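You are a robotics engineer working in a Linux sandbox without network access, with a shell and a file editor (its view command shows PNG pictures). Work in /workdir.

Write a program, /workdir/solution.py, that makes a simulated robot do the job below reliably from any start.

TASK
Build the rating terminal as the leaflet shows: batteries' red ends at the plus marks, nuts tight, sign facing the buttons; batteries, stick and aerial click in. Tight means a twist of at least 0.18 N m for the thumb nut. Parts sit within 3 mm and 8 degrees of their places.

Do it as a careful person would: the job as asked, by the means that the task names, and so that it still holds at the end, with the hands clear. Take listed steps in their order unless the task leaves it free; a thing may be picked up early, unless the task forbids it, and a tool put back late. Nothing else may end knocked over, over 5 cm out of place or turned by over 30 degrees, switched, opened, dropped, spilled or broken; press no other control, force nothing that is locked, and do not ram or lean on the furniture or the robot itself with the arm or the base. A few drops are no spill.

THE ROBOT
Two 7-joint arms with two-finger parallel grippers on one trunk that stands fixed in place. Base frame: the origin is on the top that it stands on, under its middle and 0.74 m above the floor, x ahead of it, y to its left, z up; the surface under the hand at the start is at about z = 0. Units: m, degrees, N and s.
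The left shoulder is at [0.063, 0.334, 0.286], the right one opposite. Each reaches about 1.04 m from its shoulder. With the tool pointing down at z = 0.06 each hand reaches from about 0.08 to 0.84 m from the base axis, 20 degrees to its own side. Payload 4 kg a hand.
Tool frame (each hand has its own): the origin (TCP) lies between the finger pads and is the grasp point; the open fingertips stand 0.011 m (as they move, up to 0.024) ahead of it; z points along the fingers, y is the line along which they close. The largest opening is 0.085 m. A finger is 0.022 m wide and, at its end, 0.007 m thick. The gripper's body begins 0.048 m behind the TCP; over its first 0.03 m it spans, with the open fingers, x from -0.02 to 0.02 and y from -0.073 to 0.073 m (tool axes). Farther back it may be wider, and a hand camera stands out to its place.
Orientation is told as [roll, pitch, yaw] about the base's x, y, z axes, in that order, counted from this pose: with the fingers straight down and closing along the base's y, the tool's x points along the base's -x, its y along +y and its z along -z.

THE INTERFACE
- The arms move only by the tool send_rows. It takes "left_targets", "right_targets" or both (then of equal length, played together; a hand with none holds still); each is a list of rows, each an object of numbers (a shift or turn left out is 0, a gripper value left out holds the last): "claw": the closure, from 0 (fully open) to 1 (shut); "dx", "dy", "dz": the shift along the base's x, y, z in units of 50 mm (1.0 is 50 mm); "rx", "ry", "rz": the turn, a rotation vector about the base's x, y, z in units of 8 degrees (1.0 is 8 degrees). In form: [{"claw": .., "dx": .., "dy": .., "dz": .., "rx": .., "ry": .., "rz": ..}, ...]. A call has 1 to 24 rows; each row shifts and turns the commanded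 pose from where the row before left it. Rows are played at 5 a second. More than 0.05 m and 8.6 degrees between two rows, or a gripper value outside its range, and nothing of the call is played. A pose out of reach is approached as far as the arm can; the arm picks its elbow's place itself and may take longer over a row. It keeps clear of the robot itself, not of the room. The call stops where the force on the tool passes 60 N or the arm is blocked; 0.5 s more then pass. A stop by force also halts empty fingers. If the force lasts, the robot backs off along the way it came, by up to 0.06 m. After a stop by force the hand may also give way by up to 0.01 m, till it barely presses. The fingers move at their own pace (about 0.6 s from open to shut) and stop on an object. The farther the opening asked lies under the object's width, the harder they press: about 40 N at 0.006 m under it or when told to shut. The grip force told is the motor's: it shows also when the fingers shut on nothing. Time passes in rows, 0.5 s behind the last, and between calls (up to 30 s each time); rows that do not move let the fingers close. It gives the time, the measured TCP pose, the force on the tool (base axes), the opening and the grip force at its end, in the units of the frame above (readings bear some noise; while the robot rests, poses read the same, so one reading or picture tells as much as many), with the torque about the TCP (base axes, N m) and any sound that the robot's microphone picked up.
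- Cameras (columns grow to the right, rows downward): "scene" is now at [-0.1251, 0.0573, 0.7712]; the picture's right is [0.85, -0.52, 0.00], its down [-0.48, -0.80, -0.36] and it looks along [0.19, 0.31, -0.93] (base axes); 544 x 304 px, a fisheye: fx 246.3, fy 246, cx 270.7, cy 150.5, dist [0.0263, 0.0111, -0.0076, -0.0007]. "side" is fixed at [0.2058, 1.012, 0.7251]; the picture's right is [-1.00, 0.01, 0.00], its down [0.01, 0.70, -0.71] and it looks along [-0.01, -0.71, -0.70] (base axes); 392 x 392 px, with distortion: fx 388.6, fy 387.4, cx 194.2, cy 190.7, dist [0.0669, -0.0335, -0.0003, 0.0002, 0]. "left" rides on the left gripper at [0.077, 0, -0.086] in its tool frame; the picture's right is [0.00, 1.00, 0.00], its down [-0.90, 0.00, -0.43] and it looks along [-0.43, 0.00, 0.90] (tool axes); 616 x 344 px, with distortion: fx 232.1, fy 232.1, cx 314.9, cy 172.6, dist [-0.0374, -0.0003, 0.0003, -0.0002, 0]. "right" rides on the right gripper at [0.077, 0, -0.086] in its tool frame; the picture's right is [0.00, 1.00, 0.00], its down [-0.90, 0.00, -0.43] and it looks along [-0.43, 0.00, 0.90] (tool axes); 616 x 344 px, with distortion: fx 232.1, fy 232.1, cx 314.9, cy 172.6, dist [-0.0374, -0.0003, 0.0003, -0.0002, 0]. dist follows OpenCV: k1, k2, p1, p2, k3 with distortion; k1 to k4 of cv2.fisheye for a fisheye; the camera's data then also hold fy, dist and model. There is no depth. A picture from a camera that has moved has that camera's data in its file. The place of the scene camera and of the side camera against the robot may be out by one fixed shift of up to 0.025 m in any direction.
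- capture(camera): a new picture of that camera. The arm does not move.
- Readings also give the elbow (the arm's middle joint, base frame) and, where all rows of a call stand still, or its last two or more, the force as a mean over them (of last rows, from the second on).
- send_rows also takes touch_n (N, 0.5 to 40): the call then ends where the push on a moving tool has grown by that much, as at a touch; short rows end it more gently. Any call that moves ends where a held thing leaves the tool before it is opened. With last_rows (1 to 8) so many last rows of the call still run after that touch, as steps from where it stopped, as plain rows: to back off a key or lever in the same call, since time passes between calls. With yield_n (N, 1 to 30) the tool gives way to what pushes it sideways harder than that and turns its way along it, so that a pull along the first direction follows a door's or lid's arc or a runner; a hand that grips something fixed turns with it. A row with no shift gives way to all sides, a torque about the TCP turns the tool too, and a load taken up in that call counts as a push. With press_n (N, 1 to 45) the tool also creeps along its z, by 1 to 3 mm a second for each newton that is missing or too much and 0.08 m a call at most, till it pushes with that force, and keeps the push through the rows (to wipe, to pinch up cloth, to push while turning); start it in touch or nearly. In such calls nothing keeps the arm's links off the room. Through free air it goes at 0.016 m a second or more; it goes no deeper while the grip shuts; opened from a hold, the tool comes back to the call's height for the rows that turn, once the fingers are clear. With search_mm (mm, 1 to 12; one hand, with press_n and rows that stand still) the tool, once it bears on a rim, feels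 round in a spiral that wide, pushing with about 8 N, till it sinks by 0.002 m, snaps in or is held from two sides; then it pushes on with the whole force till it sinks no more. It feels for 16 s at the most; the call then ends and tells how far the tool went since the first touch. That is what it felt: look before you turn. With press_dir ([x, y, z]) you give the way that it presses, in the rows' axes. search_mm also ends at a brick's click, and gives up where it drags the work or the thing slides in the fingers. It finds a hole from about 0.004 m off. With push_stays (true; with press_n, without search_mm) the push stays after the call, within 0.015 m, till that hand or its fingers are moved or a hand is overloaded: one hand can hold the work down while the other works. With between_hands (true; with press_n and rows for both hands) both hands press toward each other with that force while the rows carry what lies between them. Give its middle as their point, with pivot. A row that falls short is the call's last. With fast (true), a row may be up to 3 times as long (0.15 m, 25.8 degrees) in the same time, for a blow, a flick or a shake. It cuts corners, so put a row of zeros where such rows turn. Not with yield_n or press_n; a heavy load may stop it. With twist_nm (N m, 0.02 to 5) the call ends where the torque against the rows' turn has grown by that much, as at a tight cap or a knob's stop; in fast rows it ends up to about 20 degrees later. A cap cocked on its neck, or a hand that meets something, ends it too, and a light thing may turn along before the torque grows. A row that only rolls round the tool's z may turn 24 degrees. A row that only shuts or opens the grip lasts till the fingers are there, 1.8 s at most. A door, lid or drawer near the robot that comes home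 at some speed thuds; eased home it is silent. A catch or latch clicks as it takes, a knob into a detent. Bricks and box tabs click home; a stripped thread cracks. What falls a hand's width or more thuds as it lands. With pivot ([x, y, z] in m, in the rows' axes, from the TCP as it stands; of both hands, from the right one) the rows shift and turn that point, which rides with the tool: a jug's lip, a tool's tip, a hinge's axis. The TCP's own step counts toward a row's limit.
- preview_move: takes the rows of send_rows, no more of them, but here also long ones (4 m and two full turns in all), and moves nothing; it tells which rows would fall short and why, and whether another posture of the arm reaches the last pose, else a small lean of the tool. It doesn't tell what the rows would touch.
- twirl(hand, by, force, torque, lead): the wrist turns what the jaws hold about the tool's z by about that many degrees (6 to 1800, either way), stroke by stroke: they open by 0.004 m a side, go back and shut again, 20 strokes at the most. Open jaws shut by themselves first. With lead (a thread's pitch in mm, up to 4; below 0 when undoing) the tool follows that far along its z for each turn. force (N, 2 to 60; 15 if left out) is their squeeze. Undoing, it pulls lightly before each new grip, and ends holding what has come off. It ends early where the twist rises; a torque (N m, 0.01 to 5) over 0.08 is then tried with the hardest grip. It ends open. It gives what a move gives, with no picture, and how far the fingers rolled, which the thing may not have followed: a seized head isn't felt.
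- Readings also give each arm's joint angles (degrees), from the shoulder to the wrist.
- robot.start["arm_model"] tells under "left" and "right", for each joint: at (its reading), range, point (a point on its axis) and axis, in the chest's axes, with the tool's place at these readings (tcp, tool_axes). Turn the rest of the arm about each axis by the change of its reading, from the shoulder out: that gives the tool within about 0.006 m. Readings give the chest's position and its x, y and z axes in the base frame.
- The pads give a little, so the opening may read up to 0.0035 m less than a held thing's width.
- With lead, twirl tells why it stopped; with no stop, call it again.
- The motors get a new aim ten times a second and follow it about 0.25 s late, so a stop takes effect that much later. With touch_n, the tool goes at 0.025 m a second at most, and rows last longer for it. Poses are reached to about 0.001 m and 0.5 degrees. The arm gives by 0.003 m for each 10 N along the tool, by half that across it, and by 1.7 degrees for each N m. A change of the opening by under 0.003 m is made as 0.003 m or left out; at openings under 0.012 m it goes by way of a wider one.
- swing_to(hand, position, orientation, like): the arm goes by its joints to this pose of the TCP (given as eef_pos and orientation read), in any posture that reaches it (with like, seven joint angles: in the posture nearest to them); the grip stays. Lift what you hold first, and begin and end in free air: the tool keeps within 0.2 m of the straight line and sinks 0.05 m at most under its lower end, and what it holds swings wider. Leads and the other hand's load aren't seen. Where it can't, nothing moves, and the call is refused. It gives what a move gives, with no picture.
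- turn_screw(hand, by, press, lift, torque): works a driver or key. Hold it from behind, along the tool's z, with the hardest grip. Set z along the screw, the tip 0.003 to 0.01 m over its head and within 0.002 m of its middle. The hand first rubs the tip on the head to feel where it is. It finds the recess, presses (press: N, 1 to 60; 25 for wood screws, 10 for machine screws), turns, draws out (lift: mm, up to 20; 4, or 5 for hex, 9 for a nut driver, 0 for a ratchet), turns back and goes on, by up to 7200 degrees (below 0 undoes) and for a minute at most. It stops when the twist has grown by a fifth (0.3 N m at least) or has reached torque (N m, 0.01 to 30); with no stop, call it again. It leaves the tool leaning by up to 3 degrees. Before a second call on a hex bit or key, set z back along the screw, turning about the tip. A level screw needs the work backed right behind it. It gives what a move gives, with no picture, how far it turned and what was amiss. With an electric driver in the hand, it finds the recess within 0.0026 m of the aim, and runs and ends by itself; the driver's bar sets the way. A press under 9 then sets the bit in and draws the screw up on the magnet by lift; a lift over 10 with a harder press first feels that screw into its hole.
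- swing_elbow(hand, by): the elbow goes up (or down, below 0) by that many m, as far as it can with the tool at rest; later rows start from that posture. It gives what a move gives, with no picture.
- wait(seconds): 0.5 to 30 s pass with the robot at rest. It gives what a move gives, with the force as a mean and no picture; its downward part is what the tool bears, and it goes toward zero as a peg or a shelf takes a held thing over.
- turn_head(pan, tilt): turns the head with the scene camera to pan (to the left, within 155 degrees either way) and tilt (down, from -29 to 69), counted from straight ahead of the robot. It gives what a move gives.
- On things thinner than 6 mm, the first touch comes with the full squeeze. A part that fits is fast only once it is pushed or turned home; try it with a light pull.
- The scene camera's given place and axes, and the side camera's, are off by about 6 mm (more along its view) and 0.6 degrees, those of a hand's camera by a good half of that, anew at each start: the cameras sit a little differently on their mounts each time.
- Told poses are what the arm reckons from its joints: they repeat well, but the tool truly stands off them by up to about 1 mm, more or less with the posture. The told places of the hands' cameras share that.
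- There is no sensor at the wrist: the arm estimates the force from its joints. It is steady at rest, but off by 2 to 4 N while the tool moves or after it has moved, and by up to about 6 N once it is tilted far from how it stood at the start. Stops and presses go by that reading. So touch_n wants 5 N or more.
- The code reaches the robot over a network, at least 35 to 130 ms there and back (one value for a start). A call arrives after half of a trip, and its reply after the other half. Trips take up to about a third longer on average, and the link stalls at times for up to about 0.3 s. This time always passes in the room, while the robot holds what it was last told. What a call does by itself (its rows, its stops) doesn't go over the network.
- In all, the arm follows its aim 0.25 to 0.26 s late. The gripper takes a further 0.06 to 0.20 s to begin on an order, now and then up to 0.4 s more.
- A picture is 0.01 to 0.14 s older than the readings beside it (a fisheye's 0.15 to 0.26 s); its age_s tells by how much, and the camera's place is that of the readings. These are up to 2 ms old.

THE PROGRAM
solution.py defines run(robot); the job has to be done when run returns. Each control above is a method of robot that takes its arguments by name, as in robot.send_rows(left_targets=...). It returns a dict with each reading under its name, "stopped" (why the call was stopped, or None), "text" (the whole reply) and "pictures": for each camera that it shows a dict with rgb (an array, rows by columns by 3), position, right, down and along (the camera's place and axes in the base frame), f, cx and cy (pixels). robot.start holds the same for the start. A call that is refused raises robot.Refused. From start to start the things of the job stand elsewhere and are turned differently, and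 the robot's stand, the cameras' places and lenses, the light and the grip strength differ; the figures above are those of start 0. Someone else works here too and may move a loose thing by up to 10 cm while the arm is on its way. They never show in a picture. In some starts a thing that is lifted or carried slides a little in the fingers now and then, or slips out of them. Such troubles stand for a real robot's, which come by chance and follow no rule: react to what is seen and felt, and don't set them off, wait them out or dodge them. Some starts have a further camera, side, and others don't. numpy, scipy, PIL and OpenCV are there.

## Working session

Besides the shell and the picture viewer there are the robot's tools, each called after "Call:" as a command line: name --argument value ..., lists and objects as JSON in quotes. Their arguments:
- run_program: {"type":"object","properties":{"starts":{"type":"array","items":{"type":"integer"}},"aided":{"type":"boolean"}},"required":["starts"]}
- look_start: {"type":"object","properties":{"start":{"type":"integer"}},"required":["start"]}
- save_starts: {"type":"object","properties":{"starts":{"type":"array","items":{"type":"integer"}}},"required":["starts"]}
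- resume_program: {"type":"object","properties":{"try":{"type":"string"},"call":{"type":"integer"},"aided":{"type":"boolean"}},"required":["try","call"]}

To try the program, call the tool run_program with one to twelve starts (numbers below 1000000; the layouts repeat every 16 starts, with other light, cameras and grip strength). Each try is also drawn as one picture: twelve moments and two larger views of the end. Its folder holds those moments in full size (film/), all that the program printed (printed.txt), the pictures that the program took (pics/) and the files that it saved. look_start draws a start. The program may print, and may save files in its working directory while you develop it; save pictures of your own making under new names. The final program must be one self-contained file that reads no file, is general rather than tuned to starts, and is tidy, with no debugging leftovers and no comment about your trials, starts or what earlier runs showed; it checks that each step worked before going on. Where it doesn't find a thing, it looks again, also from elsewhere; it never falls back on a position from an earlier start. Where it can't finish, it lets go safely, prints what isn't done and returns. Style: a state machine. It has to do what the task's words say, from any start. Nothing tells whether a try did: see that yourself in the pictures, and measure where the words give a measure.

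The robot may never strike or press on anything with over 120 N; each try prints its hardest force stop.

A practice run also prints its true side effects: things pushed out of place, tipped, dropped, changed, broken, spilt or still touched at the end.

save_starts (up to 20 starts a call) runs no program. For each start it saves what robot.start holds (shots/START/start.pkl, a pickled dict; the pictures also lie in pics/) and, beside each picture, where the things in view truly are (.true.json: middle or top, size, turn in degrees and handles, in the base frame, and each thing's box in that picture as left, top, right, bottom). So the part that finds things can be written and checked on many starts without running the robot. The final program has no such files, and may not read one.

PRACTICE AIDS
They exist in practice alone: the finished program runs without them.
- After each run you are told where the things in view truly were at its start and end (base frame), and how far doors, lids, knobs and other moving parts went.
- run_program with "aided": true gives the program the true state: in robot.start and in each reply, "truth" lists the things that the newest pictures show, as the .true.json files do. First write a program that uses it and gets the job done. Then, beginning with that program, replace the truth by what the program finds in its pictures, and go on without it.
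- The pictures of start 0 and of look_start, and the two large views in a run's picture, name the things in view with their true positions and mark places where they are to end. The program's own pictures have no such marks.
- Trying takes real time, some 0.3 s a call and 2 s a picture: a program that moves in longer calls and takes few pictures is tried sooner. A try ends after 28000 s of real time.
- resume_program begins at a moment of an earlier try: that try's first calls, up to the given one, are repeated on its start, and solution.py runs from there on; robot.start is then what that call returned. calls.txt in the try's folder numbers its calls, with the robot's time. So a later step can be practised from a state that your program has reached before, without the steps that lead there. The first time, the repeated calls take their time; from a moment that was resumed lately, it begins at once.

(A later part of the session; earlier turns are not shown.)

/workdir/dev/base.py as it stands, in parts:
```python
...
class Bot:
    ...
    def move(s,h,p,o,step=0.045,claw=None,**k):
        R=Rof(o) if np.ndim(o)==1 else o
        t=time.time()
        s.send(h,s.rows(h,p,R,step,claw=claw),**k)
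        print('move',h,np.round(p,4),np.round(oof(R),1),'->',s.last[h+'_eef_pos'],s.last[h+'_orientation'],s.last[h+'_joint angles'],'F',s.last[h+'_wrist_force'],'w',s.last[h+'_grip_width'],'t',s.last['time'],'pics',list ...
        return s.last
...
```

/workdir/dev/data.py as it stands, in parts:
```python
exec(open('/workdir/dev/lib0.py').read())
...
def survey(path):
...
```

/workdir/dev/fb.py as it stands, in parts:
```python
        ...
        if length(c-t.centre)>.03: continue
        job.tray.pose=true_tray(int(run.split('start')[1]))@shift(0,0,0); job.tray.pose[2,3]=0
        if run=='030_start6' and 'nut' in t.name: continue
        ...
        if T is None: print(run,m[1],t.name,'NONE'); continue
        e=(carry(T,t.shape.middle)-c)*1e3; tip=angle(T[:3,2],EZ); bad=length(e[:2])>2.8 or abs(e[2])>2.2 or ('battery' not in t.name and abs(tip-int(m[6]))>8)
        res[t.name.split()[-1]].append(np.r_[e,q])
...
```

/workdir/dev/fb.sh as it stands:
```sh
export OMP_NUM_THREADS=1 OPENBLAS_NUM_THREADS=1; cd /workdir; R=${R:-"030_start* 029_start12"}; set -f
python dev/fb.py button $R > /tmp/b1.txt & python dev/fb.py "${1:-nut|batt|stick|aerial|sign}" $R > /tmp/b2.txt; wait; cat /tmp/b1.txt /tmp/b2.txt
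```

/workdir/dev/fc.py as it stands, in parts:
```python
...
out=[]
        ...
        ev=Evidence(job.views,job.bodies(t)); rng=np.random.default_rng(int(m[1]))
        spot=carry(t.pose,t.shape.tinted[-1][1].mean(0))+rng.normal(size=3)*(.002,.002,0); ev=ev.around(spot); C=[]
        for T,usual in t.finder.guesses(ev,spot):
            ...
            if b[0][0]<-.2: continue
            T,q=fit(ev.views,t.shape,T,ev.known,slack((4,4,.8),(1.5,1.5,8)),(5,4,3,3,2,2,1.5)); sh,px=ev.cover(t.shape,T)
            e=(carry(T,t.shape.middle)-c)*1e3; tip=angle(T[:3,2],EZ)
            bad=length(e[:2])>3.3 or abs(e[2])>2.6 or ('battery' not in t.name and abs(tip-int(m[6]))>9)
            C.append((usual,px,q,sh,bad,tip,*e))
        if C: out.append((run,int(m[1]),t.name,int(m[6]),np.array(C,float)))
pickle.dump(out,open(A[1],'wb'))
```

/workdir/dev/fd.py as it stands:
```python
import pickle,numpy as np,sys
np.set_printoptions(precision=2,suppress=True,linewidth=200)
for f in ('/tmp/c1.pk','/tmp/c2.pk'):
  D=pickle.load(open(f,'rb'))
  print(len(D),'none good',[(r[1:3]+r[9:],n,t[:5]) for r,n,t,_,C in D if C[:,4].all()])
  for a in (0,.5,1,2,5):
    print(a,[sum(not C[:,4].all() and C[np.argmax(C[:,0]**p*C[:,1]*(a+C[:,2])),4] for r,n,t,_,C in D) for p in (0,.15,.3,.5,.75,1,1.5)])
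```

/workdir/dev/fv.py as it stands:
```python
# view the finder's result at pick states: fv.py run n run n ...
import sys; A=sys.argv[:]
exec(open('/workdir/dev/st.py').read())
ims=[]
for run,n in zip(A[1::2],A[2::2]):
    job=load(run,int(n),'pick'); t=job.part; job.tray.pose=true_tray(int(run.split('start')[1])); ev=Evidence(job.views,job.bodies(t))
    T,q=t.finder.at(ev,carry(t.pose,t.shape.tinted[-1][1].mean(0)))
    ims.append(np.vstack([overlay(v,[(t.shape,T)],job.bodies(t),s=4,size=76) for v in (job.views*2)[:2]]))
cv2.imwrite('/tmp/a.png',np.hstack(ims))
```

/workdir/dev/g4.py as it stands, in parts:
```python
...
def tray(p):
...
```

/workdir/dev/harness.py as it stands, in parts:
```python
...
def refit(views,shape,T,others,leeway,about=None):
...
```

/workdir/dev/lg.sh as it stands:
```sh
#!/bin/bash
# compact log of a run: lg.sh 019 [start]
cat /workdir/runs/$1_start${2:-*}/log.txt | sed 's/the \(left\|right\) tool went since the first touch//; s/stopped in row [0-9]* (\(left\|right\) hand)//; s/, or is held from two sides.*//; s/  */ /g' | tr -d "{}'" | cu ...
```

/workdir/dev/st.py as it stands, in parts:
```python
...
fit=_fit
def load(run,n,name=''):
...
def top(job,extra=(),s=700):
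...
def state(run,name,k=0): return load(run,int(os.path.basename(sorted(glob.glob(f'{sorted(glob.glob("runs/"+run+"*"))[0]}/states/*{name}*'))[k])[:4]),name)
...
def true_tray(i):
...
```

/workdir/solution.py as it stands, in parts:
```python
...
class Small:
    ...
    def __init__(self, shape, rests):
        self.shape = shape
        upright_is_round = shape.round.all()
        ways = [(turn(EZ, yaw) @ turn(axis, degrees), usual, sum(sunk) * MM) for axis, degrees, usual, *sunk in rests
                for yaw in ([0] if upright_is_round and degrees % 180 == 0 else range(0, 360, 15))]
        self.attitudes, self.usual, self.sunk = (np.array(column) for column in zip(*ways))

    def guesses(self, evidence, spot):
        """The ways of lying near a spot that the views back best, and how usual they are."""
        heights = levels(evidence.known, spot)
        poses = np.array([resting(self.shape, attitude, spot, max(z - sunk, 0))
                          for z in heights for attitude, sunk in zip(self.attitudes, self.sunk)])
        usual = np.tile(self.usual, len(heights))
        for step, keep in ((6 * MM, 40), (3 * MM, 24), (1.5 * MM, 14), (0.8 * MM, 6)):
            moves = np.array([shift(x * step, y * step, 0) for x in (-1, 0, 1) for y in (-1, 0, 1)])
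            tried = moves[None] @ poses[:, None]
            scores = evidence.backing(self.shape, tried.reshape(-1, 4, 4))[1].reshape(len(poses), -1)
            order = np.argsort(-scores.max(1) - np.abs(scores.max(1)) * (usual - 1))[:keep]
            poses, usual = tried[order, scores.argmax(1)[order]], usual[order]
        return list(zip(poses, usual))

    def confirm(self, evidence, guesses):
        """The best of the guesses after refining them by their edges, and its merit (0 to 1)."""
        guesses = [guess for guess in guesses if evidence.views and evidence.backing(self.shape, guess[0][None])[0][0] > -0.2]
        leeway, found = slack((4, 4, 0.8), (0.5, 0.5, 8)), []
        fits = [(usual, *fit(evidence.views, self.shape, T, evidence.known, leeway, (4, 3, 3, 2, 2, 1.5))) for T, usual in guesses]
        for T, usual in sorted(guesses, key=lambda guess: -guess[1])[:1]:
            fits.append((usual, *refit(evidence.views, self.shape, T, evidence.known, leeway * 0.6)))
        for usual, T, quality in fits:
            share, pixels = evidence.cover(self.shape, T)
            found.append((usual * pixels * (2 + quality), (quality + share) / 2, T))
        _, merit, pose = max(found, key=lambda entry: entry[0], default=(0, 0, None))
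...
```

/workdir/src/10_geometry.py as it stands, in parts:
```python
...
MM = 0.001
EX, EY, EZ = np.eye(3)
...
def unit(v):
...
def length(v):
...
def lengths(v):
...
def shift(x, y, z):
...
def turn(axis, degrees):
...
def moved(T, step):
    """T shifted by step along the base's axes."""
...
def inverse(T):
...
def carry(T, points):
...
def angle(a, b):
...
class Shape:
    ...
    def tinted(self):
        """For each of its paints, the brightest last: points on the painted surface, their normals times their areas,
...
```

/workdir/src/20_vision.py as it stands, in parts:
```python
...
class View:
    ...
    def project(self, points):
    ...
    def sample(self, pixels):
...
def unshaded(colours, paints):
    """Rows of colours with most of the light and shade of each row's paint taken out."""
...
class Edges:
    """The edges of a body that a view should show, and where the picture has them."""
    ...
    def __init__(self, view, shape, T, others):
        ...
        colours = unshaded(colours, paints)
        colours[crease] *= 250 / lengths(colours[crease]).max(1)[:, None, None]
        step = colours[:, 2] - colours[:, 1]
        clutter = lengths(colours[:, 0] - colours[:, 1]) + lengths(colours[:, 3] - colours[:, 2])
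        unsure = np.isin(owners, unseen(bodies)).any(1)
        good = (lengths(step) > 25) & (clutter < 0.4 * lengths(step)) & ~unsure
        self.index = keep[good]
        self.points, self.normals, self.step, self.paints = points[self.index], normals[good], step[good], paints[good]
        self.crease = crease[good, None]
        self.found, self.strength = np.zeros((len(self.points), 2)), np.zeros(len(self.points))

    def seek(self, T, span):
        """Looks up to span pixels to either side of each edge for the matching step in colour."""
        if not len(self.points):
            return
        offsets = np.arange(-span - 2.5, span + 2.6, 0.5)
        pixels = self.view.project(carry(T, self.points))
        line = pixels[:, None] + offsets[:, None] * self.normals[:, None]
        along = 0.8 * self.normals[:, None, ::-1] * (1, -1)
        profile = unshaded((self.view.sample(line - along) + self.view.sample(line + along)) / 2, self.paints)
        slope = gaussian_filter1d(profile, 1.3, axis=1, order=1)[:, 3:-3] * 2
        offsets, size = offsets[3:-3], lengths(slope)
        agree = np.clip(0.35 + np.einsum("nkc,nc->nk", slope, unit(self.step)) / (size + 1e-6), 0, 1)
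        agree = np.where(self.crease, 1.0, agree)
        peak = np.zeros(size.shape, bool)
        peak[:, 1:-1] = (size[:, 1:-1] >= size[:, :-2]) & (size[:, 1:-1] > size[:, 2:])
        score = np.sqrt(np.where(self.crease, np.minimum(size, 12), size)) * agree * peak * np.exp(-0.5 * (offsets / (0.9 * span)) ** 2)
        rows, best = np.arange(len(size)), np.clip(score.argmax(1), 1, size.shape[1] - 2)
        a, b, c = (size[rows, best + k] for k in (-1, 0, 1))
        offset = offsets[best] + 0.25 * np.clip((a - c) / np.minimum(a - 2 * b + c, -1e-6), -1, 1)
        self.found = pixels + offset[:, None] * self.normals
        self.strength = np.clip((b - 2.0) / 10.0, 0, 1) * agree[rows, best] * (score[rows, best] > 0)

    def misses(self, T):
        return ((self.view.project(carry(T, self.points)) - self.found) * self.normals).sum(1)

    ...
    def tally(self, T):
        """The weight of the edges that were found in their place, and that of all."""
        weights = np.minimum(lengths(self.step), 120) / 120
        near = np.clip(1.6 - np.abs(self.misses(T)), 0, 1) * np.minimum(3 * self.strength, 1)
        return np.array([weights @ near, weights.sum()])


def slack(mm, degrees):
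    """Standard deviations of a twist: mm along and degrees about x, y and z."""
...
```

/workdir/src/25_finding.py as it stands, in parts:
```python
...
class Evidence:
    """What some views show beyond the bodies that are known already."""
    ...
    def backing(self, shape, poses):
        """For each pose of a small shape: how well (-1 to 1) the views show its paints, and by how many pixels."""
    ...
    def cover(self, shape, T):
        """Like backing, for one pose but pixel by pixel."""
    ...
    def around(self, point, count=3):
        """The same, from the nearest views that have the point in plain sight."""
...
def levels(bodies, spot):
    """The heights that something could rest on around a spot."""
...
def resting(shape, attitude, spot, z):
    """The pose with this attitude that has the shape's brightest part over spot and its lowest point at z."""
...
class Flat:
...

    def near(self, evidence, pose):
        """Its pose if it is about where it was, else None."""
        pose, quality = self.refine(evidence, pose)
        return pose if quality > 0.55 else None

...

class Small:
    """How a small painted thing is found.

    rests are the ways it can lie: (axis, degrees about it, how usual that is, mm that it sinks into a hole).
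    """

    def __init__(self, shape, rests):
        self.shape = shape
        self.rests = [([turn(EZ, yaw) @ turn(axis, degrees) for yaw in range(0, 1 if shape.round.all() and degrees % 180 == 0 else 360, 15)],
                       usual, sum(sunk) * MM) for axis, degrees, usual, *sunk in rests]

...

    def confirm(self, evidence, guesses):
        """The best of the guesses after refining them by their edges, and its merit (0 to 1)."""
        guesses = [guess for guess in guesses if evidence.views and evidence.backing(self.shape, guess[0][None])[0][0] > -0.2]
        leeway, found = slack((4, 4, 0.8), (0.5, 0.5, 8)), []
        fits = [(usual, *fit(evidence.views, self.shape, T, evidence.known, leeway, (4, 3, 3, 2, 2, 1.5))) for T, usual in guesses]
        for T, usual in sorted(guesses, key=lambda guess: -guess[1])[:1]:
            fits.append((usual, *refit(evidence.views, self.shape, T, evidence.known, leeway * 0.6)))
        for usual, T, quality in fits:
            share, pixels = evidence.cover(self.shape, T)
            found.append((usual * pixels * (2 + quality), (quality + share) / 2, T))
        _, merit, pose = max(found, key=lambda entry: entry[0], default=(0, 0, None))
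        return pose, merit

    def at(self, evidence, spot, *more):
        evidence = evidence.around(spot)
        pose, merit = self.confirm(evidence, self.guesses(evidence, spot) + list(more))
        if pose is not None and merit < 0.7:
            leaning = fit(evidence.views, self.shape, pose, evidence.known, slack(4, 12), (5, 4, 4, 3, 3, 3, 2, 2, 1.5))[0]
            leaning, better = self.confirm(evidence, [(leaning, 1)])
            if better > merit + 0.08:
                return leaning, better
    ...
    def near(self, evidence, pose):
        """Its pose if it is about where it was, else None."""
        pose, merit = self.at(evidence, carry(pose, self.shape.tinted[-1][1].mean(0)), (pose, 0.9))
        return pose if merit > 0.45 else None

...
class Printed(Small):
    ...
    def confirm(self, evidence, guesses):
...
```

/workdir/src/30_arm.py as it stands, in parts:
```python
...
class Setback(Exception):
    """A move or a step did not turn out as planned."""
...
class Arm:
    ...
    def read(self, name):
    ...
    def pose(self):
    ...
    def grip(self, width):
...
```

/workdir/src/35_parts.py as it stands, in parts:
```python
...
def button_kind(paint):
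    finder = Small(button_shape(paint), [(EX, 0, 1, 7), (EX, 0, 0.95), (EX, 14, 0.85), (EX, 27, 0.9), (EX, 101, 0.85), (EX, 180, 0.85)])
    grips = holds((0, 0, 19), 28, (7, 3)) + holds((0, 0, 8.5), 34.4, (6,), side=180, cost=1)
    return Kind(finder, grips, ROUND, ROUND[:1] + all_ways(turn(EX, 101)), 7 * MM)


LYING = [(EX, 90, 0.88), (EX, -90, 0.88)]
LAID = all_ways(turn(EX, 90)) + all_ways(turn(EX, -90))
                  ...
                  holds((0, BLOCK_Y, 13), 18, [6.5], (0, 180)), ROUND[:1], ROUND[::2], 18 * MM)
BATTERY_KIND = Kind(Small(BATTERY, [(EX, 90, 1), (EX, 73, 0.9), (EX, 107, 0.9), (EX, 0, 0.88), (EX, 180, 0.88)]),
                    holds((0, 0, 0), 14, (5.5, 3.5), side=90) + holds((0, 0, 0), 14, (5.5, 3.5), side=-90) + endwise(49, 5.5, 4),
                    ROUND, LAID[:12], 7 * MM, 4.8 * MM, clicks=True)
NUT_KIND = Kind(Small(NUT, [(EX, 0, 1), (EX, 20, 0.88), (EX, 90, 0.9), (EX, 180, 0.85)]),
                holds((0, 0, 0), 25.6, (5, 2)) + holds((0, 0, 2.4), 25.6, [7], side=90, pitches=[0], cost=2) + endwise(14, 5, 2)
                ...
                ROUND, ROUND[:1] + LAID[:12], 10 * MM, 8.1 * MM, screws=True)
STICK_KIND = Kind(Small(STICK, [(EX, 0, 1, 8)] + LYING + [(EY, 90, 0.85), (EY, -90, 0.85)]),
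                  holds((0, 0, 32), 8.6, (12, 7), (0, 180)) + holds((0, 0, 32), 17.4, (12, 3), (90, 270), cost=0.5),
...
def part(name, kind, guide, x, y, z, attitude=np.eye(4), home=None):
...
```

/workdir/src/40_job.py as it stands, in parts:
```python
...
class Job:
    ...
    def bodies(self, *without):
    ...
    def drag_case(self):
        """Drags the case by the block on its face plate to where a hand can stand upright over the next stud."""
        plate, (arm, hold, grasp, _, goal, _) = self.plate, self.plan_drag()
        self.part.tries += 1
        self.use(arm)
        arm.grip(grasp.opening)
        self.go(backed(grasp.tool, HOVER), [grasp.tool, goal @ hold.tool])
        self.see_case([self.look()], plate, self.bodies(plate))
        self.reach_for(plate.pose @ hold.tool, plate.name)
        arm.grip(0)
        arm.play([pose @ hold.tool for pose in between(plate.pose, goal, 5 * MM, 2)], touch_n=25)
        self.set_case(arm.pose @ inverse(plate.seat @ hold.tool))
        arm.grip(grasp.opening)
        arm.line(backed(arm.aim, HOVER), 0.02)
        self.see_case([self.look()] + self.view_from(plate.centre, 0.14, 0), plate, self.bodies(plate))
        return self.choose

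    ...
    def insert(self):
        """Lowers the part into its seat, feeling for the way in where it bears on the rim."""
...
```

View /tmp/a.png

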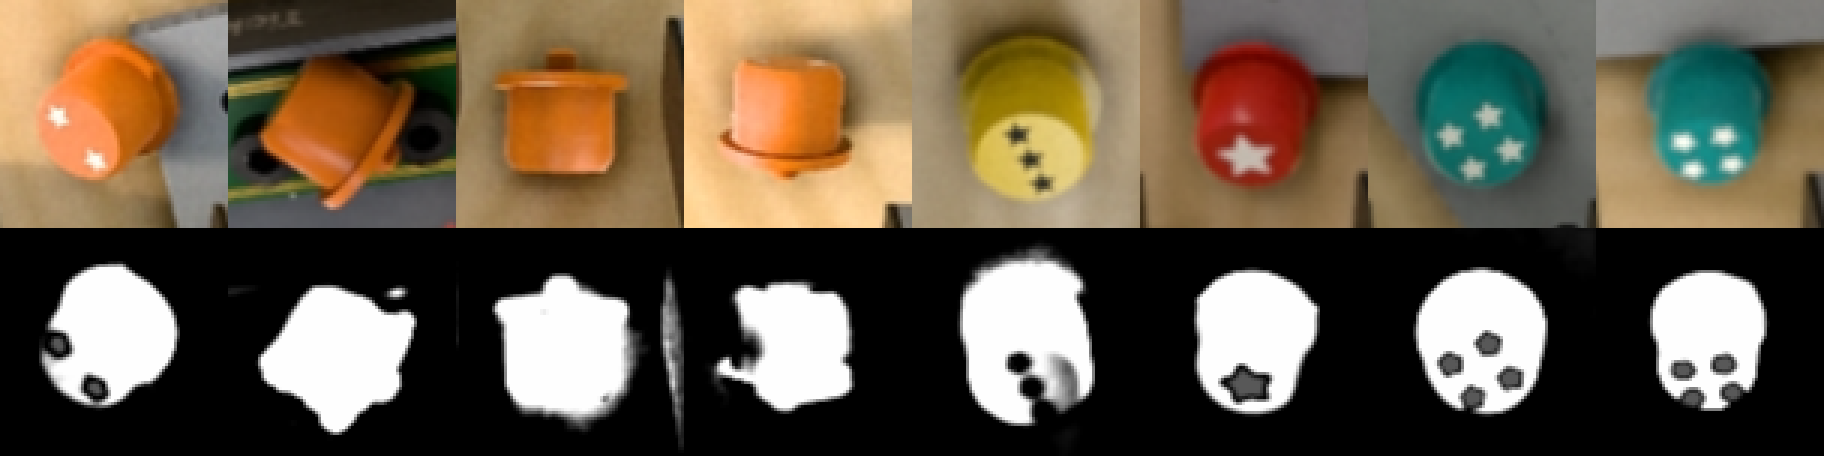

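```bash
cd /workdir; cat > /tmp/e.py <<'EOF'
import sys; sys.path.insert(0,'dev'); from ed import *
sub('20','''    def misses(self, T):''','''    def support(self, T, shifts):
        """For each shift of the body: the weight of the edges that lie on a sharp and matching step in colour."""
        if not len(self.points):
            return np.zeros(len(shifts))
        pixels = self.view.project(carry(T, self.points)[:, None] + shifts)
        before, step, after = np.diff([unshaded(self.view.sample(pixels + offset * self.normals[:, None]), self.paints)
                                       for offset in (-2.4, -0.8, 0.8, 2.4)], axis=0)
        size = lengths(step)
        sharpness = np.clip((size - np.maximum(lengths(before), lengths(after))) / (0.3 * size + 3), 0, 1)
        return self.weights @ (sharpness * self.agreement(step))

    def agreement(self, steps):
        """For rows of steps in colour: how well they agree with the one expected at each edge."""
        return np.where(self.crease, 1.0, np.clip(0.35 + np.einsum("nkc,nc->nk", steps, unit(self.step)) / (lengths(steps) + 1e-6), 0, 1))

    def misses(self, T):''')
sub('20','''        agree = np.clip(0.35 + np.einsum("nkc,nc->nk", slope, unit(self.step)) / (size + 1e-6), 0, 1)
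        agree = np.where(self.crease, 1.0, agree)
''','''        agree = self.agreement(slope)
''')
sub('20','''        self.crease = crease[good, None]
''','''        self.crease, self.weights = crease[good, None], np.minimum(lengths(self.step), 120) / 120
''')
sub('20','''        weights = np.minimum(lengths(self.step), 120) / 120
        near''','''        near''')
sub('20','return np.array([weights @ near, weights.sum()])','return np.array([self.weights @ near, self.weights.sum()])')
cut('25','        self.rests = [([turn(EZ, yaw)','    def confirm(self','''        ways = [(turn(EZ, yaw) @ turn(axis, degrees), usual, sum(sunk) * MM) for axis, degrees, usual, *sunk in rests
                for yaw in ([0] if shape.round.all() and degrees % 180 == 0 else range(0, 360, 15))]
        self.attitudes, self.usual, self.sunk = (np.array(column) for column in zip(*ways))

    def traced(self, evidence, pose):
        """The pose shifted to where the views have its edges, and how well they match there."""
        shifts = np.array([(x, y, 0) for x in range(-4, 5) for y in range(-4, 5)]) * 0.9 * MM
        matches = [Edges(view, self.shape, pose, evidence.known + view.hiding) for view in evidence.views]
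        support = sum(edges.support(pose, shifts) for edges in matches) / (sum(edges.weights.sum() for edges in matches) + 10)
        return moved(pose, shifts[support.argmax()]), support.max()

    def guesses(self, evidence, spot):
        """The ways of lying near a spot that the views back best, first by paint and then by edges, and how usual they are."""
        heights = levels(evidence.known, spot)
        poses = np.array([resting(self.shape, attitude, spot, max(z - sunk, 0))
                          for z in heights for attitude, sunk in zip(self.attitudes, self.sunk)])
        usual = np.tile(self.usual, len(heights))
        for step, share in ((6 * MM, 0.3), (4 * MM, 0.5), (2.5 * MM, 0.65), (1.5 * MM, 0.75)):
            tried = np.array([shift(x * step, y * step, 0) for x in (-1, 0, 1) for y in (-1, 0, 1)])[None] @ poses[:, None]
            scores = evidence.backing(self.shape, tried.reshape(-1, 4, 4))[1].reshape(len(poses), -1)
            if scores.max() <= 0:
                return []
            keep = scores.max(1) > share * scores.max()
            poses, usual = tried[keep, scores.argmax(1)[keep]], usual[keep]
        poses, supports = zip(*(self.traced(evidence, pose) for pose in poses))
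        return [(poses[k], usual[k]) for k in np.argsort(-usual * supports)[:6]]

''')
sub('dev/fc.py','(5,4,3,3,2,2,1.5)); sh','(3,3,2,2,1.5,1.5)); sh')
sub('dev/fc.py','''ev=ev.around(spot); C=[]''','''ev=ev.around(spot); C=[]; t0=time.process_time()''')
sub('dev/fc.py','''        if C: out.append''','''        TT.append(time.process_time()-t0)
        if C: out.append''')
sub('dev/fc.py','out=[]','out=[]; TT=[]'); sub('dev/fc.py','pickle.dump(','print(np.mean(TT),max(TT)); pickle.dump(')
sub('dev/fd.py','print(a,[sum(','print(a,[int(sum('); sub('dev/fd.py','for r,n,t,_,C in D) for p','for r,n,t,_,C in D)) for p')
EOF
python /tmp/e.py; cat > dev/fc.sh <<'EOF'
cd /workdir; export OMP_NUM_THREADS=1 OPENBLAS_NUM_THREADS=1; set -f; R=${R:-"029_start* 03[01]_start*"}
python dev/fc.py /tmp/c1.pk button $R & python dev/fc.py /tmp/c2.pk "nut|batt|stick|aerial|sign" $R; wait; python dev/fd.py
EOF
chmod +x dev/fc.sh; time dev/fc.sh
```

```text
0.46580668211450427 1.6080774200000008
1.624548482521276 4.520990078000011
94 none good [('2912', 494, 'green'), ('302', 362, 'teal '), ('3118', 291, 'yello'), ('3118', 322, 'teal '), ('319', 372, 'orang'), ('319', 405, 'orang')]
0 [0, 0, 0, 0, 0, 0, 0]
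0.5 [0, 0, 0, 0, 0, 0, 1]
1 [0, 0, 0, 0, 0, 0, 1]
2 [0, 0, 0, 0, 0, 0, 2]
5 [5, 0, 0, 0, 0, 3, 5]
131 none good [('293', 129, 'batte'), ('293', 205, 'batte'), ('293', 229, 'batte'), ('293', 253, 'batte'), ('293', 266, 'batte'), ('293', 296, 'batte'), ('293', 335, 'batte'), ('307', 137, 'batte'), ('3111', 478, 'thumb'), ('3118', 429, 'thumb'), ('3138', 155, 'batte')]
0 [5, 5, 5, 5, 5, 5, 4]
0.5 [5, 5, 5, 5, 4, 4, 4]
1 [5, 5, 4, 4, 4, 4, 4]
2 [4, 4, 4, 4, 4, 4, 3]
5 [7, 5, 5, 5, 5, 5, 4]
real	3m0.442s
user	4m22.141s
sys	0m2.562s
```

```bash
cd /workdir; cat > dev/fe.py <<'EOF'
import pickle,numpy as np,sys
D=pickle.load(open('/tmp/c1.pk','rb'))+pickle.load(open('/tmp/c2.pk','rb'))
for r,n,t,tip,C in D:
    s=C[:,0]**.5*C[:,1]*(1+C[:,2])
    if C[np.argmax(s),4] and r!='029_start3':
        o=np.argsort(-s); k=[i for i in o if not C[i,4]][:1]
        print(r,n,t[:6],tip,' | '.join('px%.0f q%.2f sh%.2f bad%d tip%.0f e %.1f %.1f %.1f'%tuple(C[i,1:]) for i in list(o[:1])+k))
for name in ('button','batt','nut','stick','aerial','sign'):
    B=np.array([C[np.argmax(C[:,0]**.5*C[:,1]*(1+C[:,2]))] for r,n,t,tip,C in D if name in t]); B=B[B[:,4]==0]
    print(name,len(B),'q',np.percentile(B[:,2],(0,10,50)).round(2),'sh',np.percentile(B[:,3],(0,10,50)).round(2),'e',B[:,6:].mean(0).round(1),B[:,6:].std(0).round(1))
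EOF
python dev/fe.py
```

```text
029_start12 494 green  0 px59 q0.61 sh0.02 bad1 tip14 e -0.5 -0.2 -1.7
030_start2 362 teal b 0 px628 q0.40 sh0.22 bad1 tip27 e 3.8 -4.9 7.2
031_start18 291 yellow 26 px1971 q0.51 sh0.74 bad1 tip1 e 1.1 -3.0 5.0
031_start18 322 teal b 0 px1243 q0.58 sh0.47 bad1 tip14 e 5.0 -2.3 7.2
031_start9 372 orange 101 px1840 q0.55 sh0.63 bad1 tip27 e 2.3 0.8 0.1
031_start9 405 orange 101 px1389 q0.58 sh0.88 bad1 tip27 e -1.8 3.5 -1.0
029_start15 902 sign 0 px1235 q0.80 sh0.59 bad1 tip1 e -0.6 -2.5 -12.5 | px1280 q0.70 sh0.48 bad0 tip1 e -0.5 -2.4 0.5
030_start7 137 batter 90 px1415 q0.68 sh0.61 bad1 tip90 e 3.1 1.0 0.1
030_start7 168 batter 27 px1770 q0.47 sh0.84 bad1 tip107 e -1.3 -2.2 6.8 | px1616 q0.34 sh0.83 bad0 tip90 e 0.3 3.2 0.1
031_start11 478 thumb  0 px1172 q0.75 sh0.70 bad1 tip19 e 0.6 -1.5 1.7
031_start18 429 thumb  3 px1596 q0.70 sh0.91 bad1 tip19 e 2.3 -0.2 1.9
031_start38 155 batter 13 px1704 q0.54 sh0.40 bad1 tip106 e -2.0 2.1 -2.8
031_start38 220 batter 26 px1299 q0.62 sh0.31 bad1 tip90 e -3.5 3.7 -4.9 | px1051 q0.55 sh0.22 bad0 tip73 e 0.3 0.2 -1.4
button 88 q [0.55 0.72 0.88] sh [0.61 0.65 0.81] e [ 0.3  0.  -0.2] [0.9 0.9 0.3]
batt 63 q [0.36 0.53 0.69] sh [0.47 0.56 0.72] e [ 0.6  0.4 -0.1] [1.3 1.1 0.2]
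nut 27 q [0.64 0.82 0.94] sh [0.43 0.77 0.92] e [ 0.5 -0.1 -0.2] [1.  0.8 0.4]
stick 10 q [0.75 0.79 0.83] sh [0.41 0.53 0.75] e [ 0.2  0.1 -0.2] [1.1 0.9 0.2]
aerial 10 q [0.86 0.87 0.9 ] sh [0.76 0.84 0.88] e [-0.1 -0.1 -0.7] [1.2 1.  0.1]
sign 6 q [0.81 0.82 0.84] sh [0.44 0.48 0.71] e [ 0.6 -0.1  0. ] [1.5 1.  0.2]
```

```bash
cd /workdir; cat > /tmp/e.py <<'EOF'
import sys; sys.path.insert(0,'dev'); from ed import *
sub('25','for x in range(-4, 5) for y in range(-4, 5)]) * 0.9 * MM','for x in range(-7, 8) for y in range(-7, 8) if x * x + y * y < 54]) * 0.9 * MM')
sub('25','((6 * MM, 0.3), (4 * MM, 0.5), (2.5 * MM, 0.65), (1.5 * MM, 0.75))','((6 * MM, 0.3), (4 * MM, 0.45), (2 * MM, 0.6))')
EOF
python /tmp/e.py; time dev/fc.sh | head -2;  python dev/fe.py
```

```text
0.583250187015267 2.5621053699999976
1.9060027181702137 5.168676017999999
029_start12 494 green  0 px61 q0.67 sh0.02 bad1 tip13 e -0.4 -0.3 -1.7
031_start18 291 yellow 26 px1972 q0.51 sh0.74 bad1 tip0 e 1.1 -3.0 5.0
031_start9 372 orange 101 px1613 q0.48 sh0.53 bad1 tip27 e 4.5 2.9 0.0
031_start9 405 orange 101 px1329 q0.59 sh0.77 bad1 tip27 e -2.2 5.1 -1.0
029_start15 902 sign 0 px1235 q0.80 sh0.59 bad1 tip1 e -0.6 -2.5 -12.5 | px1276 q0.71 sh0.46 bad0 tip1 e -0.3 -2.6 1.0
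030_start5 91 batter 0 px1299 q0.64 sh0.75 bad1 tip90 e -3.5 -4.7 -11.9 | px1079 q0.69 sh0.50 bad0 tip90 e -0.4 2.0 -0.2
030_start7 137 batter 90 px1334 q0.58 sh0.58 bad1 tip90 e 3.3 1.2 0.1
030_start7 168 batter 27 px1482 q0.44 sh0.73 bad1 tip73 e -1.6 -2.3 6.7
031_start14 165 batter 177 px777 q0.48 sh0.41 bad1 tip107 e -1.7 0.2 6.7 | px701 q0.47 sh0.36 bad0 tip90 e -1.6 -0.9 -0.0
031_start18 99 batter 90 px1012 q0.47 sh0.48 bad1 tip90 e 1.8 3.0 -0.1 | px974 q0.47 sh0.46 bad0 tip90 e 2.1 2.0 -0.1
031_start38 220 batter 26 px1294 q0.62 sh0.31 bad1 tip90 e -3.5 3.8 -5.0 | px1051 q0.55 sh0.22 bad0 tip73 e 0.3 0.2 -1.4
button 90 q [0.55 0.72 0.88] sh [0.23 0.64 0.8 ] e [ 0.3  0.  -0.2] [0.9 0.9 0.3]
batt 62 q [0.46 0.54 0.71] sh [0.39 0.53 0.71] e [ 0.6  0.3 -0.2] [1.1 1.1 0.2]
nut 29 q [0.64 0.83 0.94] sh [0.43 0.73 0.92] e [ 0.6 -0.  -0.2] [1.  0.8 0.4]
stick 10 q [0.75 0.79 0.84] sh [0.41 0.53 0.75] e [ 0.2  0.2 -0.2] [1.1 0.8 0.2]
aerial 10 q [0.85 0.87 0.9 ] sh [0.76 0.83 0.88] e [-0.1 -0.1 -0.7] [1.2 1.  0.1]
sign 6 q [0.81 0.81 0.83] sh [0.45 0.48 0.71] e [ 0.6 -0.1  0. ] [1.5 1.  0.2]Exception ignored on flushing sys.stdout:
BrokenPipeError: [Errno 32] Broken pipe

real	3m21.227s
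user	4m54.432s
sys	0m2.036s
```

```bash
cd /workdir; time python dev/fv.py 031_start18 291 031_start9 372 031_start14 165 031_start18 99 030_start7 137 031_start38 220
```

```text
real	0m19.157s
user	0m19.827s
sys	0m0.142s
```

View /tmp/a.png

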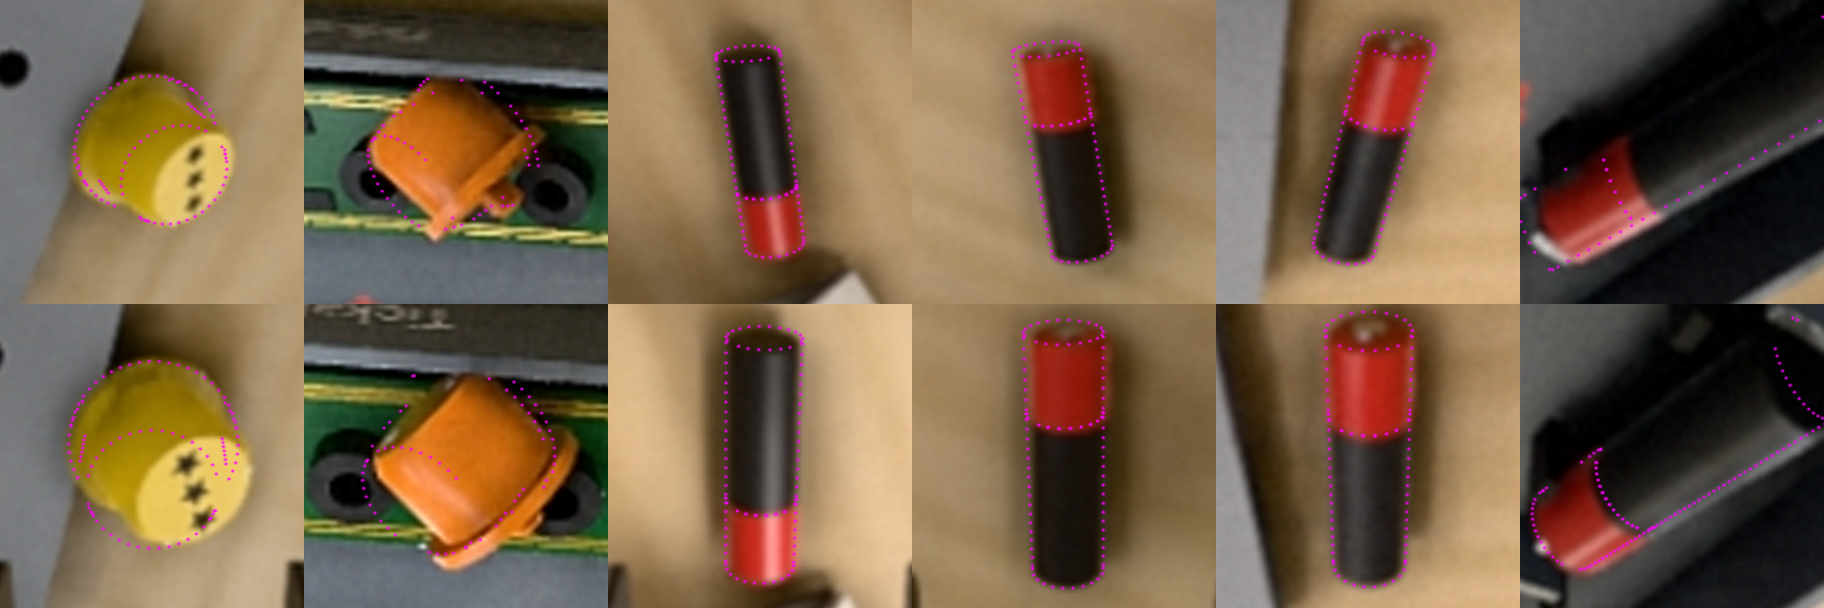

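```bash
cd /workdir; cat > /tmp/q.py <<'EOF'
exec(open('/workdir/dev/st.py').read())
for run,n,tip in [('031_start18',291,27),('031_start9',372,101),('031_start9',405,101)]:
    job=load(run,n,'pick'); t=job.part; ev=Evidence(job.views,job.bodies(t)); F=t.finder; spot=carry(t.pose,t.shape.tinted[-1][1].mean(0))
    print(run,n,levels(ev.known,spot)); R=[]
    for z in levels(ev.known,spot):
      for A in F.attitudes:
        if abs(angle(A[:3,2],EZ)-tip)>3: continue
        T=resting(t.shape,A,spot,z); T1,s=F.traced(ev,T); T2,q=fit(ev.views,t.shape,T1,ev.known,slack((4,4,.8),(1.5,1.5,8)),(3,3,2,2,1.5,1.5))
        R.append((s,q,z*1e3,np.degrees(np.arctan2(A[1,2],A[0,2])),ev.backing(t.shape,T1[None])[1][0],ev.cover(t.shape,T2)[1],*(T1-T)[:2,3]*1e3))
    R=np.array(R); print(R[np.argsort(-R[:,1])[:3]])
    print([(round(angle(T[:3,2],EZ)),round(F.traced(ev,T)[1],2),round(ev.backing(t.shape,T[None])[1][0])) for T,u in F.guesses(ev,spot)])
EOF
python /tmp/q.py
```

```text
031_start18 291 [0.   0.01]
[[   0.2     0.61    0.    150.   2053.73 2155.95    0.      0.  ]
 [   0.2     0.57    0.    165.   2052.38 2157.76    0.9     0.  ]
 [   0.18    0.54    0.    135.   1898.63 2073.89   -0.9    -0.9 ]]
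[(27, np.float64(0.24), 1693), (0, np.float64(0.2), 1849), (27, np.float64(0.22), 1749), (14, np.float64(0.21), 2003), (27, np.float64(0.21), 1837), (14, np.float64(0.22), 1887)]
031_start9 372 [0.01 0.01]
[[   0.24    0.55   15.    -30.   1410.63 1721.84    2.7     4.5 ]
 [   0.23    0.54    7.   -165.    592.76  661.84    0.9    -5.4 ]
 [   0.26    0.53    7.    -60.    977.42  986.69    1.8     0.  ]]
[(27, np.float64(0.27), 1412), (27, np.float64(0.24), 1078), (101, np.float64(0.25), 1170), (101, np.float64(0.23), 1022), (27, np.float64(0.29), 1314), (27, np.float64(0.24), 1560)]
031_start9 405 [0.]
[[   0.25    0.73    0.    120.   1188.76 1349.93    4.5    -0.9 ]
 [   0.19    0.6     0.    105.   1040.36 1167.89    5.4    -3.6 ]
 [   0.21    0.55    0.   -105.   1195.74 1461.74    0.9     5.4 ]]
[(27, np.float64(0.24), 1250), (27, np.float64(0.28), 1567), (27, np.float64(0.26), 1448), (14, np.float64(0.28), 1320), (14, np.float64(0.27), 975), (27, np.float64(0.26), 1265)]
```

```bash
cd /workdir; cat > /tmp/e.py <<'EOF'
import sys; sys.path.insert(0,'dev'); from ed import *
sub('20','(-2.4, -0.8, 0.8, 2.4)','(-4.8, -1.6, 1.6, 4.8)')
sub('20','(0.3 * size + 3), 0, 1)','(0.5 * size + 8), 0, 1)')
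sub('25','for x in range(-7, 8) for y in range(-7, 8) if x * x + y * y < 54]) * 0.9 * MM','for x in range(-6, 7) for y in range(-6, 7) if x * x + y * y < 40]) * 1.1 * MM')
sub('25','np.argsort(-usual * supports)[:6]','np.argsort(-usual ** 0.5 * supports)[:10]')
sub('dev/fc.py','(3,3,2,2,1.5,1.5)); sh','(4,3,3,2,2,1.5)); sh')
sub('/tmp/q.py','(3,3,2,2,1.5,1.5)','(4,3,3,2,2,1.5)'); sub('/tmp/q.py','round(F.traced(ev,T)[1],2)','round(float(F.traced(ev,T)[1]),2)')
EOF
python /tmp/e.py; python /tmp/q.py;  dev/fc.sh | sed 's/none good.*//';  python dev/fe.py
```

```text
031_start18 291 [0.   0.01]
[[   0.32    0.63    0.    150.   2094.11 2183.84    0.      1.1 ]
 [   0.28    0.6     0.    135.   1903.47 2126.21    0.      0.  ]
 [   0.32    0.56    0.    165.   2132.78 2198.94    0.      1.1 ]]
[(27, 0.33, 2104), (27, 0.32, 2094), (180, 0.29, 1755), (27, 0.29, 2020), (0, 0.28, 1928), (27, 0.28, 1903), (27, 0.26, 1653), (27, 0.26, 1645), (27, 0.26, 1644), (27, 0.26, 1749)]
031_start9 372 [0.01 0.01]
[[   0.25    0.63   15.     45.   1973.91 2060.15    0.      1.1 ]
 [   0.24    0.56   15.     75.   1442.   1518.92    2.2    -2.2 ]
 [   0.25    0.55   15.    -30.   1429.42 1730.22    2.2     4.4 ]]
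[(27, 0.28, 1191), (101, 0.29, 1527), (14, 0.25, 1202), (27, 0.31, 1764), (101, 0.26, 1983), (27, 0.25, 1648), (27, 0.24, 1566), (27, 0.27, 1406), (101, 0.3, 939), (27, 0.23, 1387)]
031_start9 405 [0.]
[[   0.32    0.79    0.    120.   1303.78 1383.93    3.3    -1.1 ]
 [   0.23    0.61    0.    105.   1043.61 1203.9     5.5    -3.3 ]
 [   0.21    0.57    0.    180.   1164.55 1305.87    4.4     4.4 ]]
[(101, 0.35, 1311), (27, 0.31, 1239), (14, 0.3, 1231), (27, 0.27, 1459), (27, 0.29, 1567), (27, 0.28, 865), (14, 0.27, 1231), (14, 0.28, 1309), (27, 0.24, 1097), (27, 0.28, 1358)]
0.7702359408549614 2.673759838999999
2.5028402144574455 6.027612988000001
94 
0 [2, 1, 1, 1, 1, 1, 1]
0.5 [1, 1, 1, 1, 1, 1, 1]
1 [2, 1, 1, 1, 1, 1, 1]
2 [4, 2, 1, 1, 1, 1, 4]
5 [8, 4, 3, 1, 1, 3, 6]
131 
0 [8, 8, 8, 8, 8, 8, 8]
0.5 [6, 6, 6, 6, 6, 6, 7]
1 [8, 8, 8, 8, 8, 8, 8]
2 [8, 8, 8, 8, 8, 8, 8]
5 [10, 8, 8, 8, 8, 9, 9]
029_start12 494 green  0 px44 q0.71 sh0.02 bad1 tip27 e -8.0 -2.2 -10.1
031_start9 372 orange 101 px1810 q0.51 sh0.62 bad1 tip26 e 1.9 -0.0 -0.0
031_start9 405 orange 101 px1385 q0.66 sh0.89 bad1 tip26 e -1.5 4.0 -1.0 | px1220 q0.72 sh0.96 bad0 tip102 e 2.0 1.3 -0.1
029_start15 902 sign 0 px1231 q0.79 sh0.59 bad1 tip1 e -0.6 -2.6 -12.5 | px1108 q0.67 sh0.41 bad0 tip1 e 0.2 -3.1 1.1
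030_start5 91 batter 0 px1209 q0.51 sh0.70 bad1 tip90 e -1.6 -5.9 -12.1 | px1089 q0.68 sh0.50 bad0 tip91 e -0.3 2.0 -0.3
030_start7 168 batter 27 px1056 q0.46 sh0.53 bad1 tip89 e -0.1 -4.3 -0.0 | px857 q0.40 sh0.44 bad0 tip90 e -0.0 3.1 -0.1
031_start38 155 batter 13 px1447 q0.37 sh0.35 bad1 tip90 e -5.0 1.9 -9.8 | px1134 q0.27 sh0.24 bad0 tip108 e 1.1 1.1 0.0
031_start38 220 batter 26 px1174 q0.55 sh0.27 bad1 tip90 e -1.5 2.2 -8.0
button 91 q [0.6  0.72 0.88] sh [0.23 0.64 0.8 ] e [ 0.4  0.  -0.2] [1.  0.9 0.3]
batt 63 q [0.39 0.55 0.71] sh [0.42 0.55 0.72] e [ 0.7  0.3 -0.2] [1.2 1.1 0.2]
nut 29 q [0.64 0.83 0.94] sh [0.43 0.73 0.92] e [ 0.6 -0.  -0.2] [1.  0.8 0.4]
stick 10 q [0.75 0.79 0.84] sh [0.41 0.53 0.75] e [ 0.2  0.1 -0.2] [1.1 0.9 0.2]
aerial 10 q [0.86 0.87 0.9 ] sh [0.76 0.83 0.87] e [-0.1 -0.1 -0.7] [1.2 1.  0.2]
sign 6 q [0.81 0.82 0.84] sh [0.44 0.48 0.71] e [ 0.6 -0.1  0. ] [1.5 1.  0.2]
```

```bash
cd /workdir; cat > /tmp/e.py <<'EOF'
import sys; sys.path.insert(0,'dev'); from ed import *
cut('25','        heights = levels(evidence.known, spot)\n        poses = np.array([resting','        for step, share in','''        ways = [(resting(self.shape, attitude, spot, z - sunk), usual) for z in levels(evidence.known, spot)
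                for attitude, usual, sunk in self.ways if z >= sunk]
        poses, usual = (np.array(column) for column in zip(*ways))
''')
sub('25','''        ways = [(turn(EZ, yaw) @ turn(axis, degrees), usual, sum(sunk) * MM) for axis, degrees, usual, *sunk in rests
                for yaw in ([0] if shape.round.all() and degrees % 180 == 0 else range(0, 360, 15))]
        self.attitudes, self.usual, self.sunk = (np.array(column) for column in zip(*ways))
''','''        self.ways = [(turn(EZ, yaw) @ turn(axis, degrees), usual, sum(sunk) * MM) for axis, degrees, usual, *sunk in rests
                     for yaw in ([0] if shape.round.all() and degrees % 180 == 0 else range(0, 360, 15))]
''')
sub('25','np.argsort(-usual ** 0.5 * supports)[:10]','np.argsort(-usual * supports)[:10]')
cut('25','    def confirm(self, evidence, guesses):\n        """The best','    def near(self, evidence, pose):\n        """Its pose if it is about where it was, else None."""\n        pose, merit = self.at','''    def confirm(self, evidence, guesses):
        """The best of the guesses after refining them by their edges, and its merit (0 to 1)."""
        def judged(usual, T, quality):
            share, pixels = evidence.cover(self.shape, T)
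            return Finding(usual * pixels * (0.5 + quality), (quality + share) / 2, usual, T)

        views, known = evidence.views, evidence.known
        found = [judged(usual, *fit(views, self.shape, T, known, slack((4, 4, 0.8), (1.5, 1.5, 8)), (4, 3, 3, 2, 2, 1.5)))
                 for T, usual in guesses if views and evidence.backing(self.shape, T[None])[0][0] > -0.2]
        for _, _, usual, T in sorted(found, key=lambda finding: -finding.score)[:2]:
            found.append(judged(usual, *refit(views, self.shape, T, known, slack((2, 2, 0.5), (1, 1, 8)))))
            found.append(judged(0.88 * usual, *fit(views, self.shape, T, known, slack(4, 12), (5, 4, 4, 3, 3, 3, 2, 2, 1.5))))
        best = max(found, key=lambda finding: finding.score, default=Finding(0, 0, 0, None))
        return best.pose, best.merit

    def at(self, evidence, spot, *more):
        evidence = evidence.around(spot)
        return self.confirm(evidence, self.guesses(evidence, spot) + list(more))

''')
sub('25','''class Small:''','''Finding = collections.namedtuple("Finding", "score merit usual pose")


class Small:''')
sub('25','(pose, 0.9))','(pose, 0.93))')
for a,b in (('0.95)','0.97)'),('0.9)','0.95)'),('0.88)','0.94)'),('0.85)','0.92)')):
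    for pre in ('(EX, 0, ','(EX, 14, ','(EX, 27, ','(EX, 101, ','(EX, 180, ','(EX, 90, ','(EX, -90, ','(EX, 73, ','(EX, 107, ','(EX, 20, ','(EY, 90, ','(EY, -90, '):
        try: sub('35',pre+a,pre+b)
        except AssertionError: pass
sub('40','''        arm.grip(0)
        self.held = inverse(self.move.hold.tool)
''','''        arm.grip(0)
        if arm.width > self.move.hold.width + 1.6 * MM:
            arm.grip(arm.width + 6 * MM)
            raise Setback(f"the fingers did not take the {thing.name} squarely")
        self.held = inverse(self.move.hold.tool)
''')
sub('dev/fb.py',"job.tray.pose=true_tray(int(run.split('start')[1]))@shift(0,0,0); job.tray.pose[2,3]=0","job.tray.pose=true_tray(int(run.split('start')[1])) if run<'031' else job.tray.pose")
sub('dev/fb.py','length(e[:2])>2.8 or abs(e[2])>2.2','length(e[:2])>3.3 or abs(e[2])>2.6')
EOF
python /tmp/e.py; grep -n "Small(" src/35_parts.py | cut -c1-170; (R="030_start* 031_start*" dev/fb.sh > /tmp/fb.txt 2>&1 &) ; cat > /tmp/q.py <<'EOF'
exec(open('/workdir/dev/st.py').read())
ims=[]
for run in ('031_start10','031_start14','031_start17'):
    S=sorted(glob.glob(f'runs/{run}/states/*pick*'))[-1]; job=state(run,'finish',-1); print(run,job.part.name,job.part.pose is None,job.held is not None, job.part.last_seen)
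    ims.append(top(job,s=480))
cv2.imwrite('/tmp/a.png',np.hstack(ims))
EOF
python /tmp/q.py; for s in 10 14 17; do echo == $s; W=150 dev/lg.sh 031 $s | grep -B14 -A3 -m1 "no grasp" | grep -v -E "recover|wait seconds|^ fit.*guide|swing"; done
```

```text
53:    finder = Small(button_shape(paint), [(EX, 0, 1, 7), (EX, 0, 0.97), (EX, 14, 0.92), (EX, 27, 0.95), (EX, 101, 0.92), (EX, 180, 0.92)])
69:BATTERY_KIND = Kind(Small(BATTERY, [(EX, 90, 1), (EX, 73, 0.95), (EX, 107, 0.95), (EX, 0, 0.94), (EX, 180, 0.94)]),
72:NUT_KIND = Kind(Small(NUT, [(EX, 0, 1), (EX, 20, 0.94), (EX, 90, 0.95), (EX, 180, 0.92)]),
76:STICK_KIND = Kind(Small(STICK, [(EX, 0, 1, 8)] + LYING + [(EY, 90, 0.92), (EY, -90, 0.92)]),
79:AERIAL_KIND = Kind(Small(AERIAL, [(EX, 0, 1), (EX, 90, 0.95)]), holds((0, 0, 21), 12.6, (9, 4.5)),
031_start10 battery False True [ 0.07 -0.05  0.01]
031_start14 aerial True False [ 0.39 -0.13  0.02]
031_start17 aerial True False [0.4  0.13 0.01]
== 10
[229 t=362.3] pick [ 69.8 -47.24 6.41] tip90 | battery [0.2 2.2 0.6] t0 
 move left seat cost 8.2 tilt 30,33 open 26,26 [ 0.27 33.49 -28.41]
 #235 369.4 l 1  z 28.8 F [0.4, 3.1, 0.0] w 0.0141 40.3
 fit#236 held q=0.48 d [-0. 0. 0.] [-0.1 -0.4 -0.4]
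 fit#236 held q=0.71 d [-1.8 0.1 -0.9] [ 0.3 21.4 0.7]
 fit#239 held q=0.72 d [0.1 0. 0. ] [0.2 0. 0.7]
 noway left 0 ways [ 0.07 -0.05 0.08] 81 -> [ 0.43 -0.11 0.05] 32 [ 0.54 75.31 -5.6 0.59 70.89 -43.24] [ 78. 51. -25. 86. 20. 78. -9.]
 !! SETBACK the left arm has no way there
 fit#244 held q=0.76 d [-0.6 0.2 -1.2] [-0.1 -0.9 -0. ]
 !! SETBACK no grasp takes the battery further
 fit#246 held q=0.76 d [-0. -0.1 -0.1] [-0.1 0. -0.5]
== 14
 cpu 9
[581 t=1179.6] approach aerial 
 !! SETBACK no grasp takes the aerial further
 cpu 9
[594 t=1217.3] seek aerial 
== 17
[600 t=1131.6] push_home 
 #601 1133.7 r 1  z 127.0 F [0.7, -0.2, 0.2] w 0.0091 44.2
 #606 1145.0 r 22 touch_n: 6 z 139.2 F [-0.2, -0.6, 1.2] w 0.0091 44.2
 !! SETBACK the aerial does not click in
[607 t=1146.4] approach aerial 
 !! SETBACK no grasp takes the aerial further
[618 t=1164.3] seek aerial 
 !! SETBACK the aerial was not found
```

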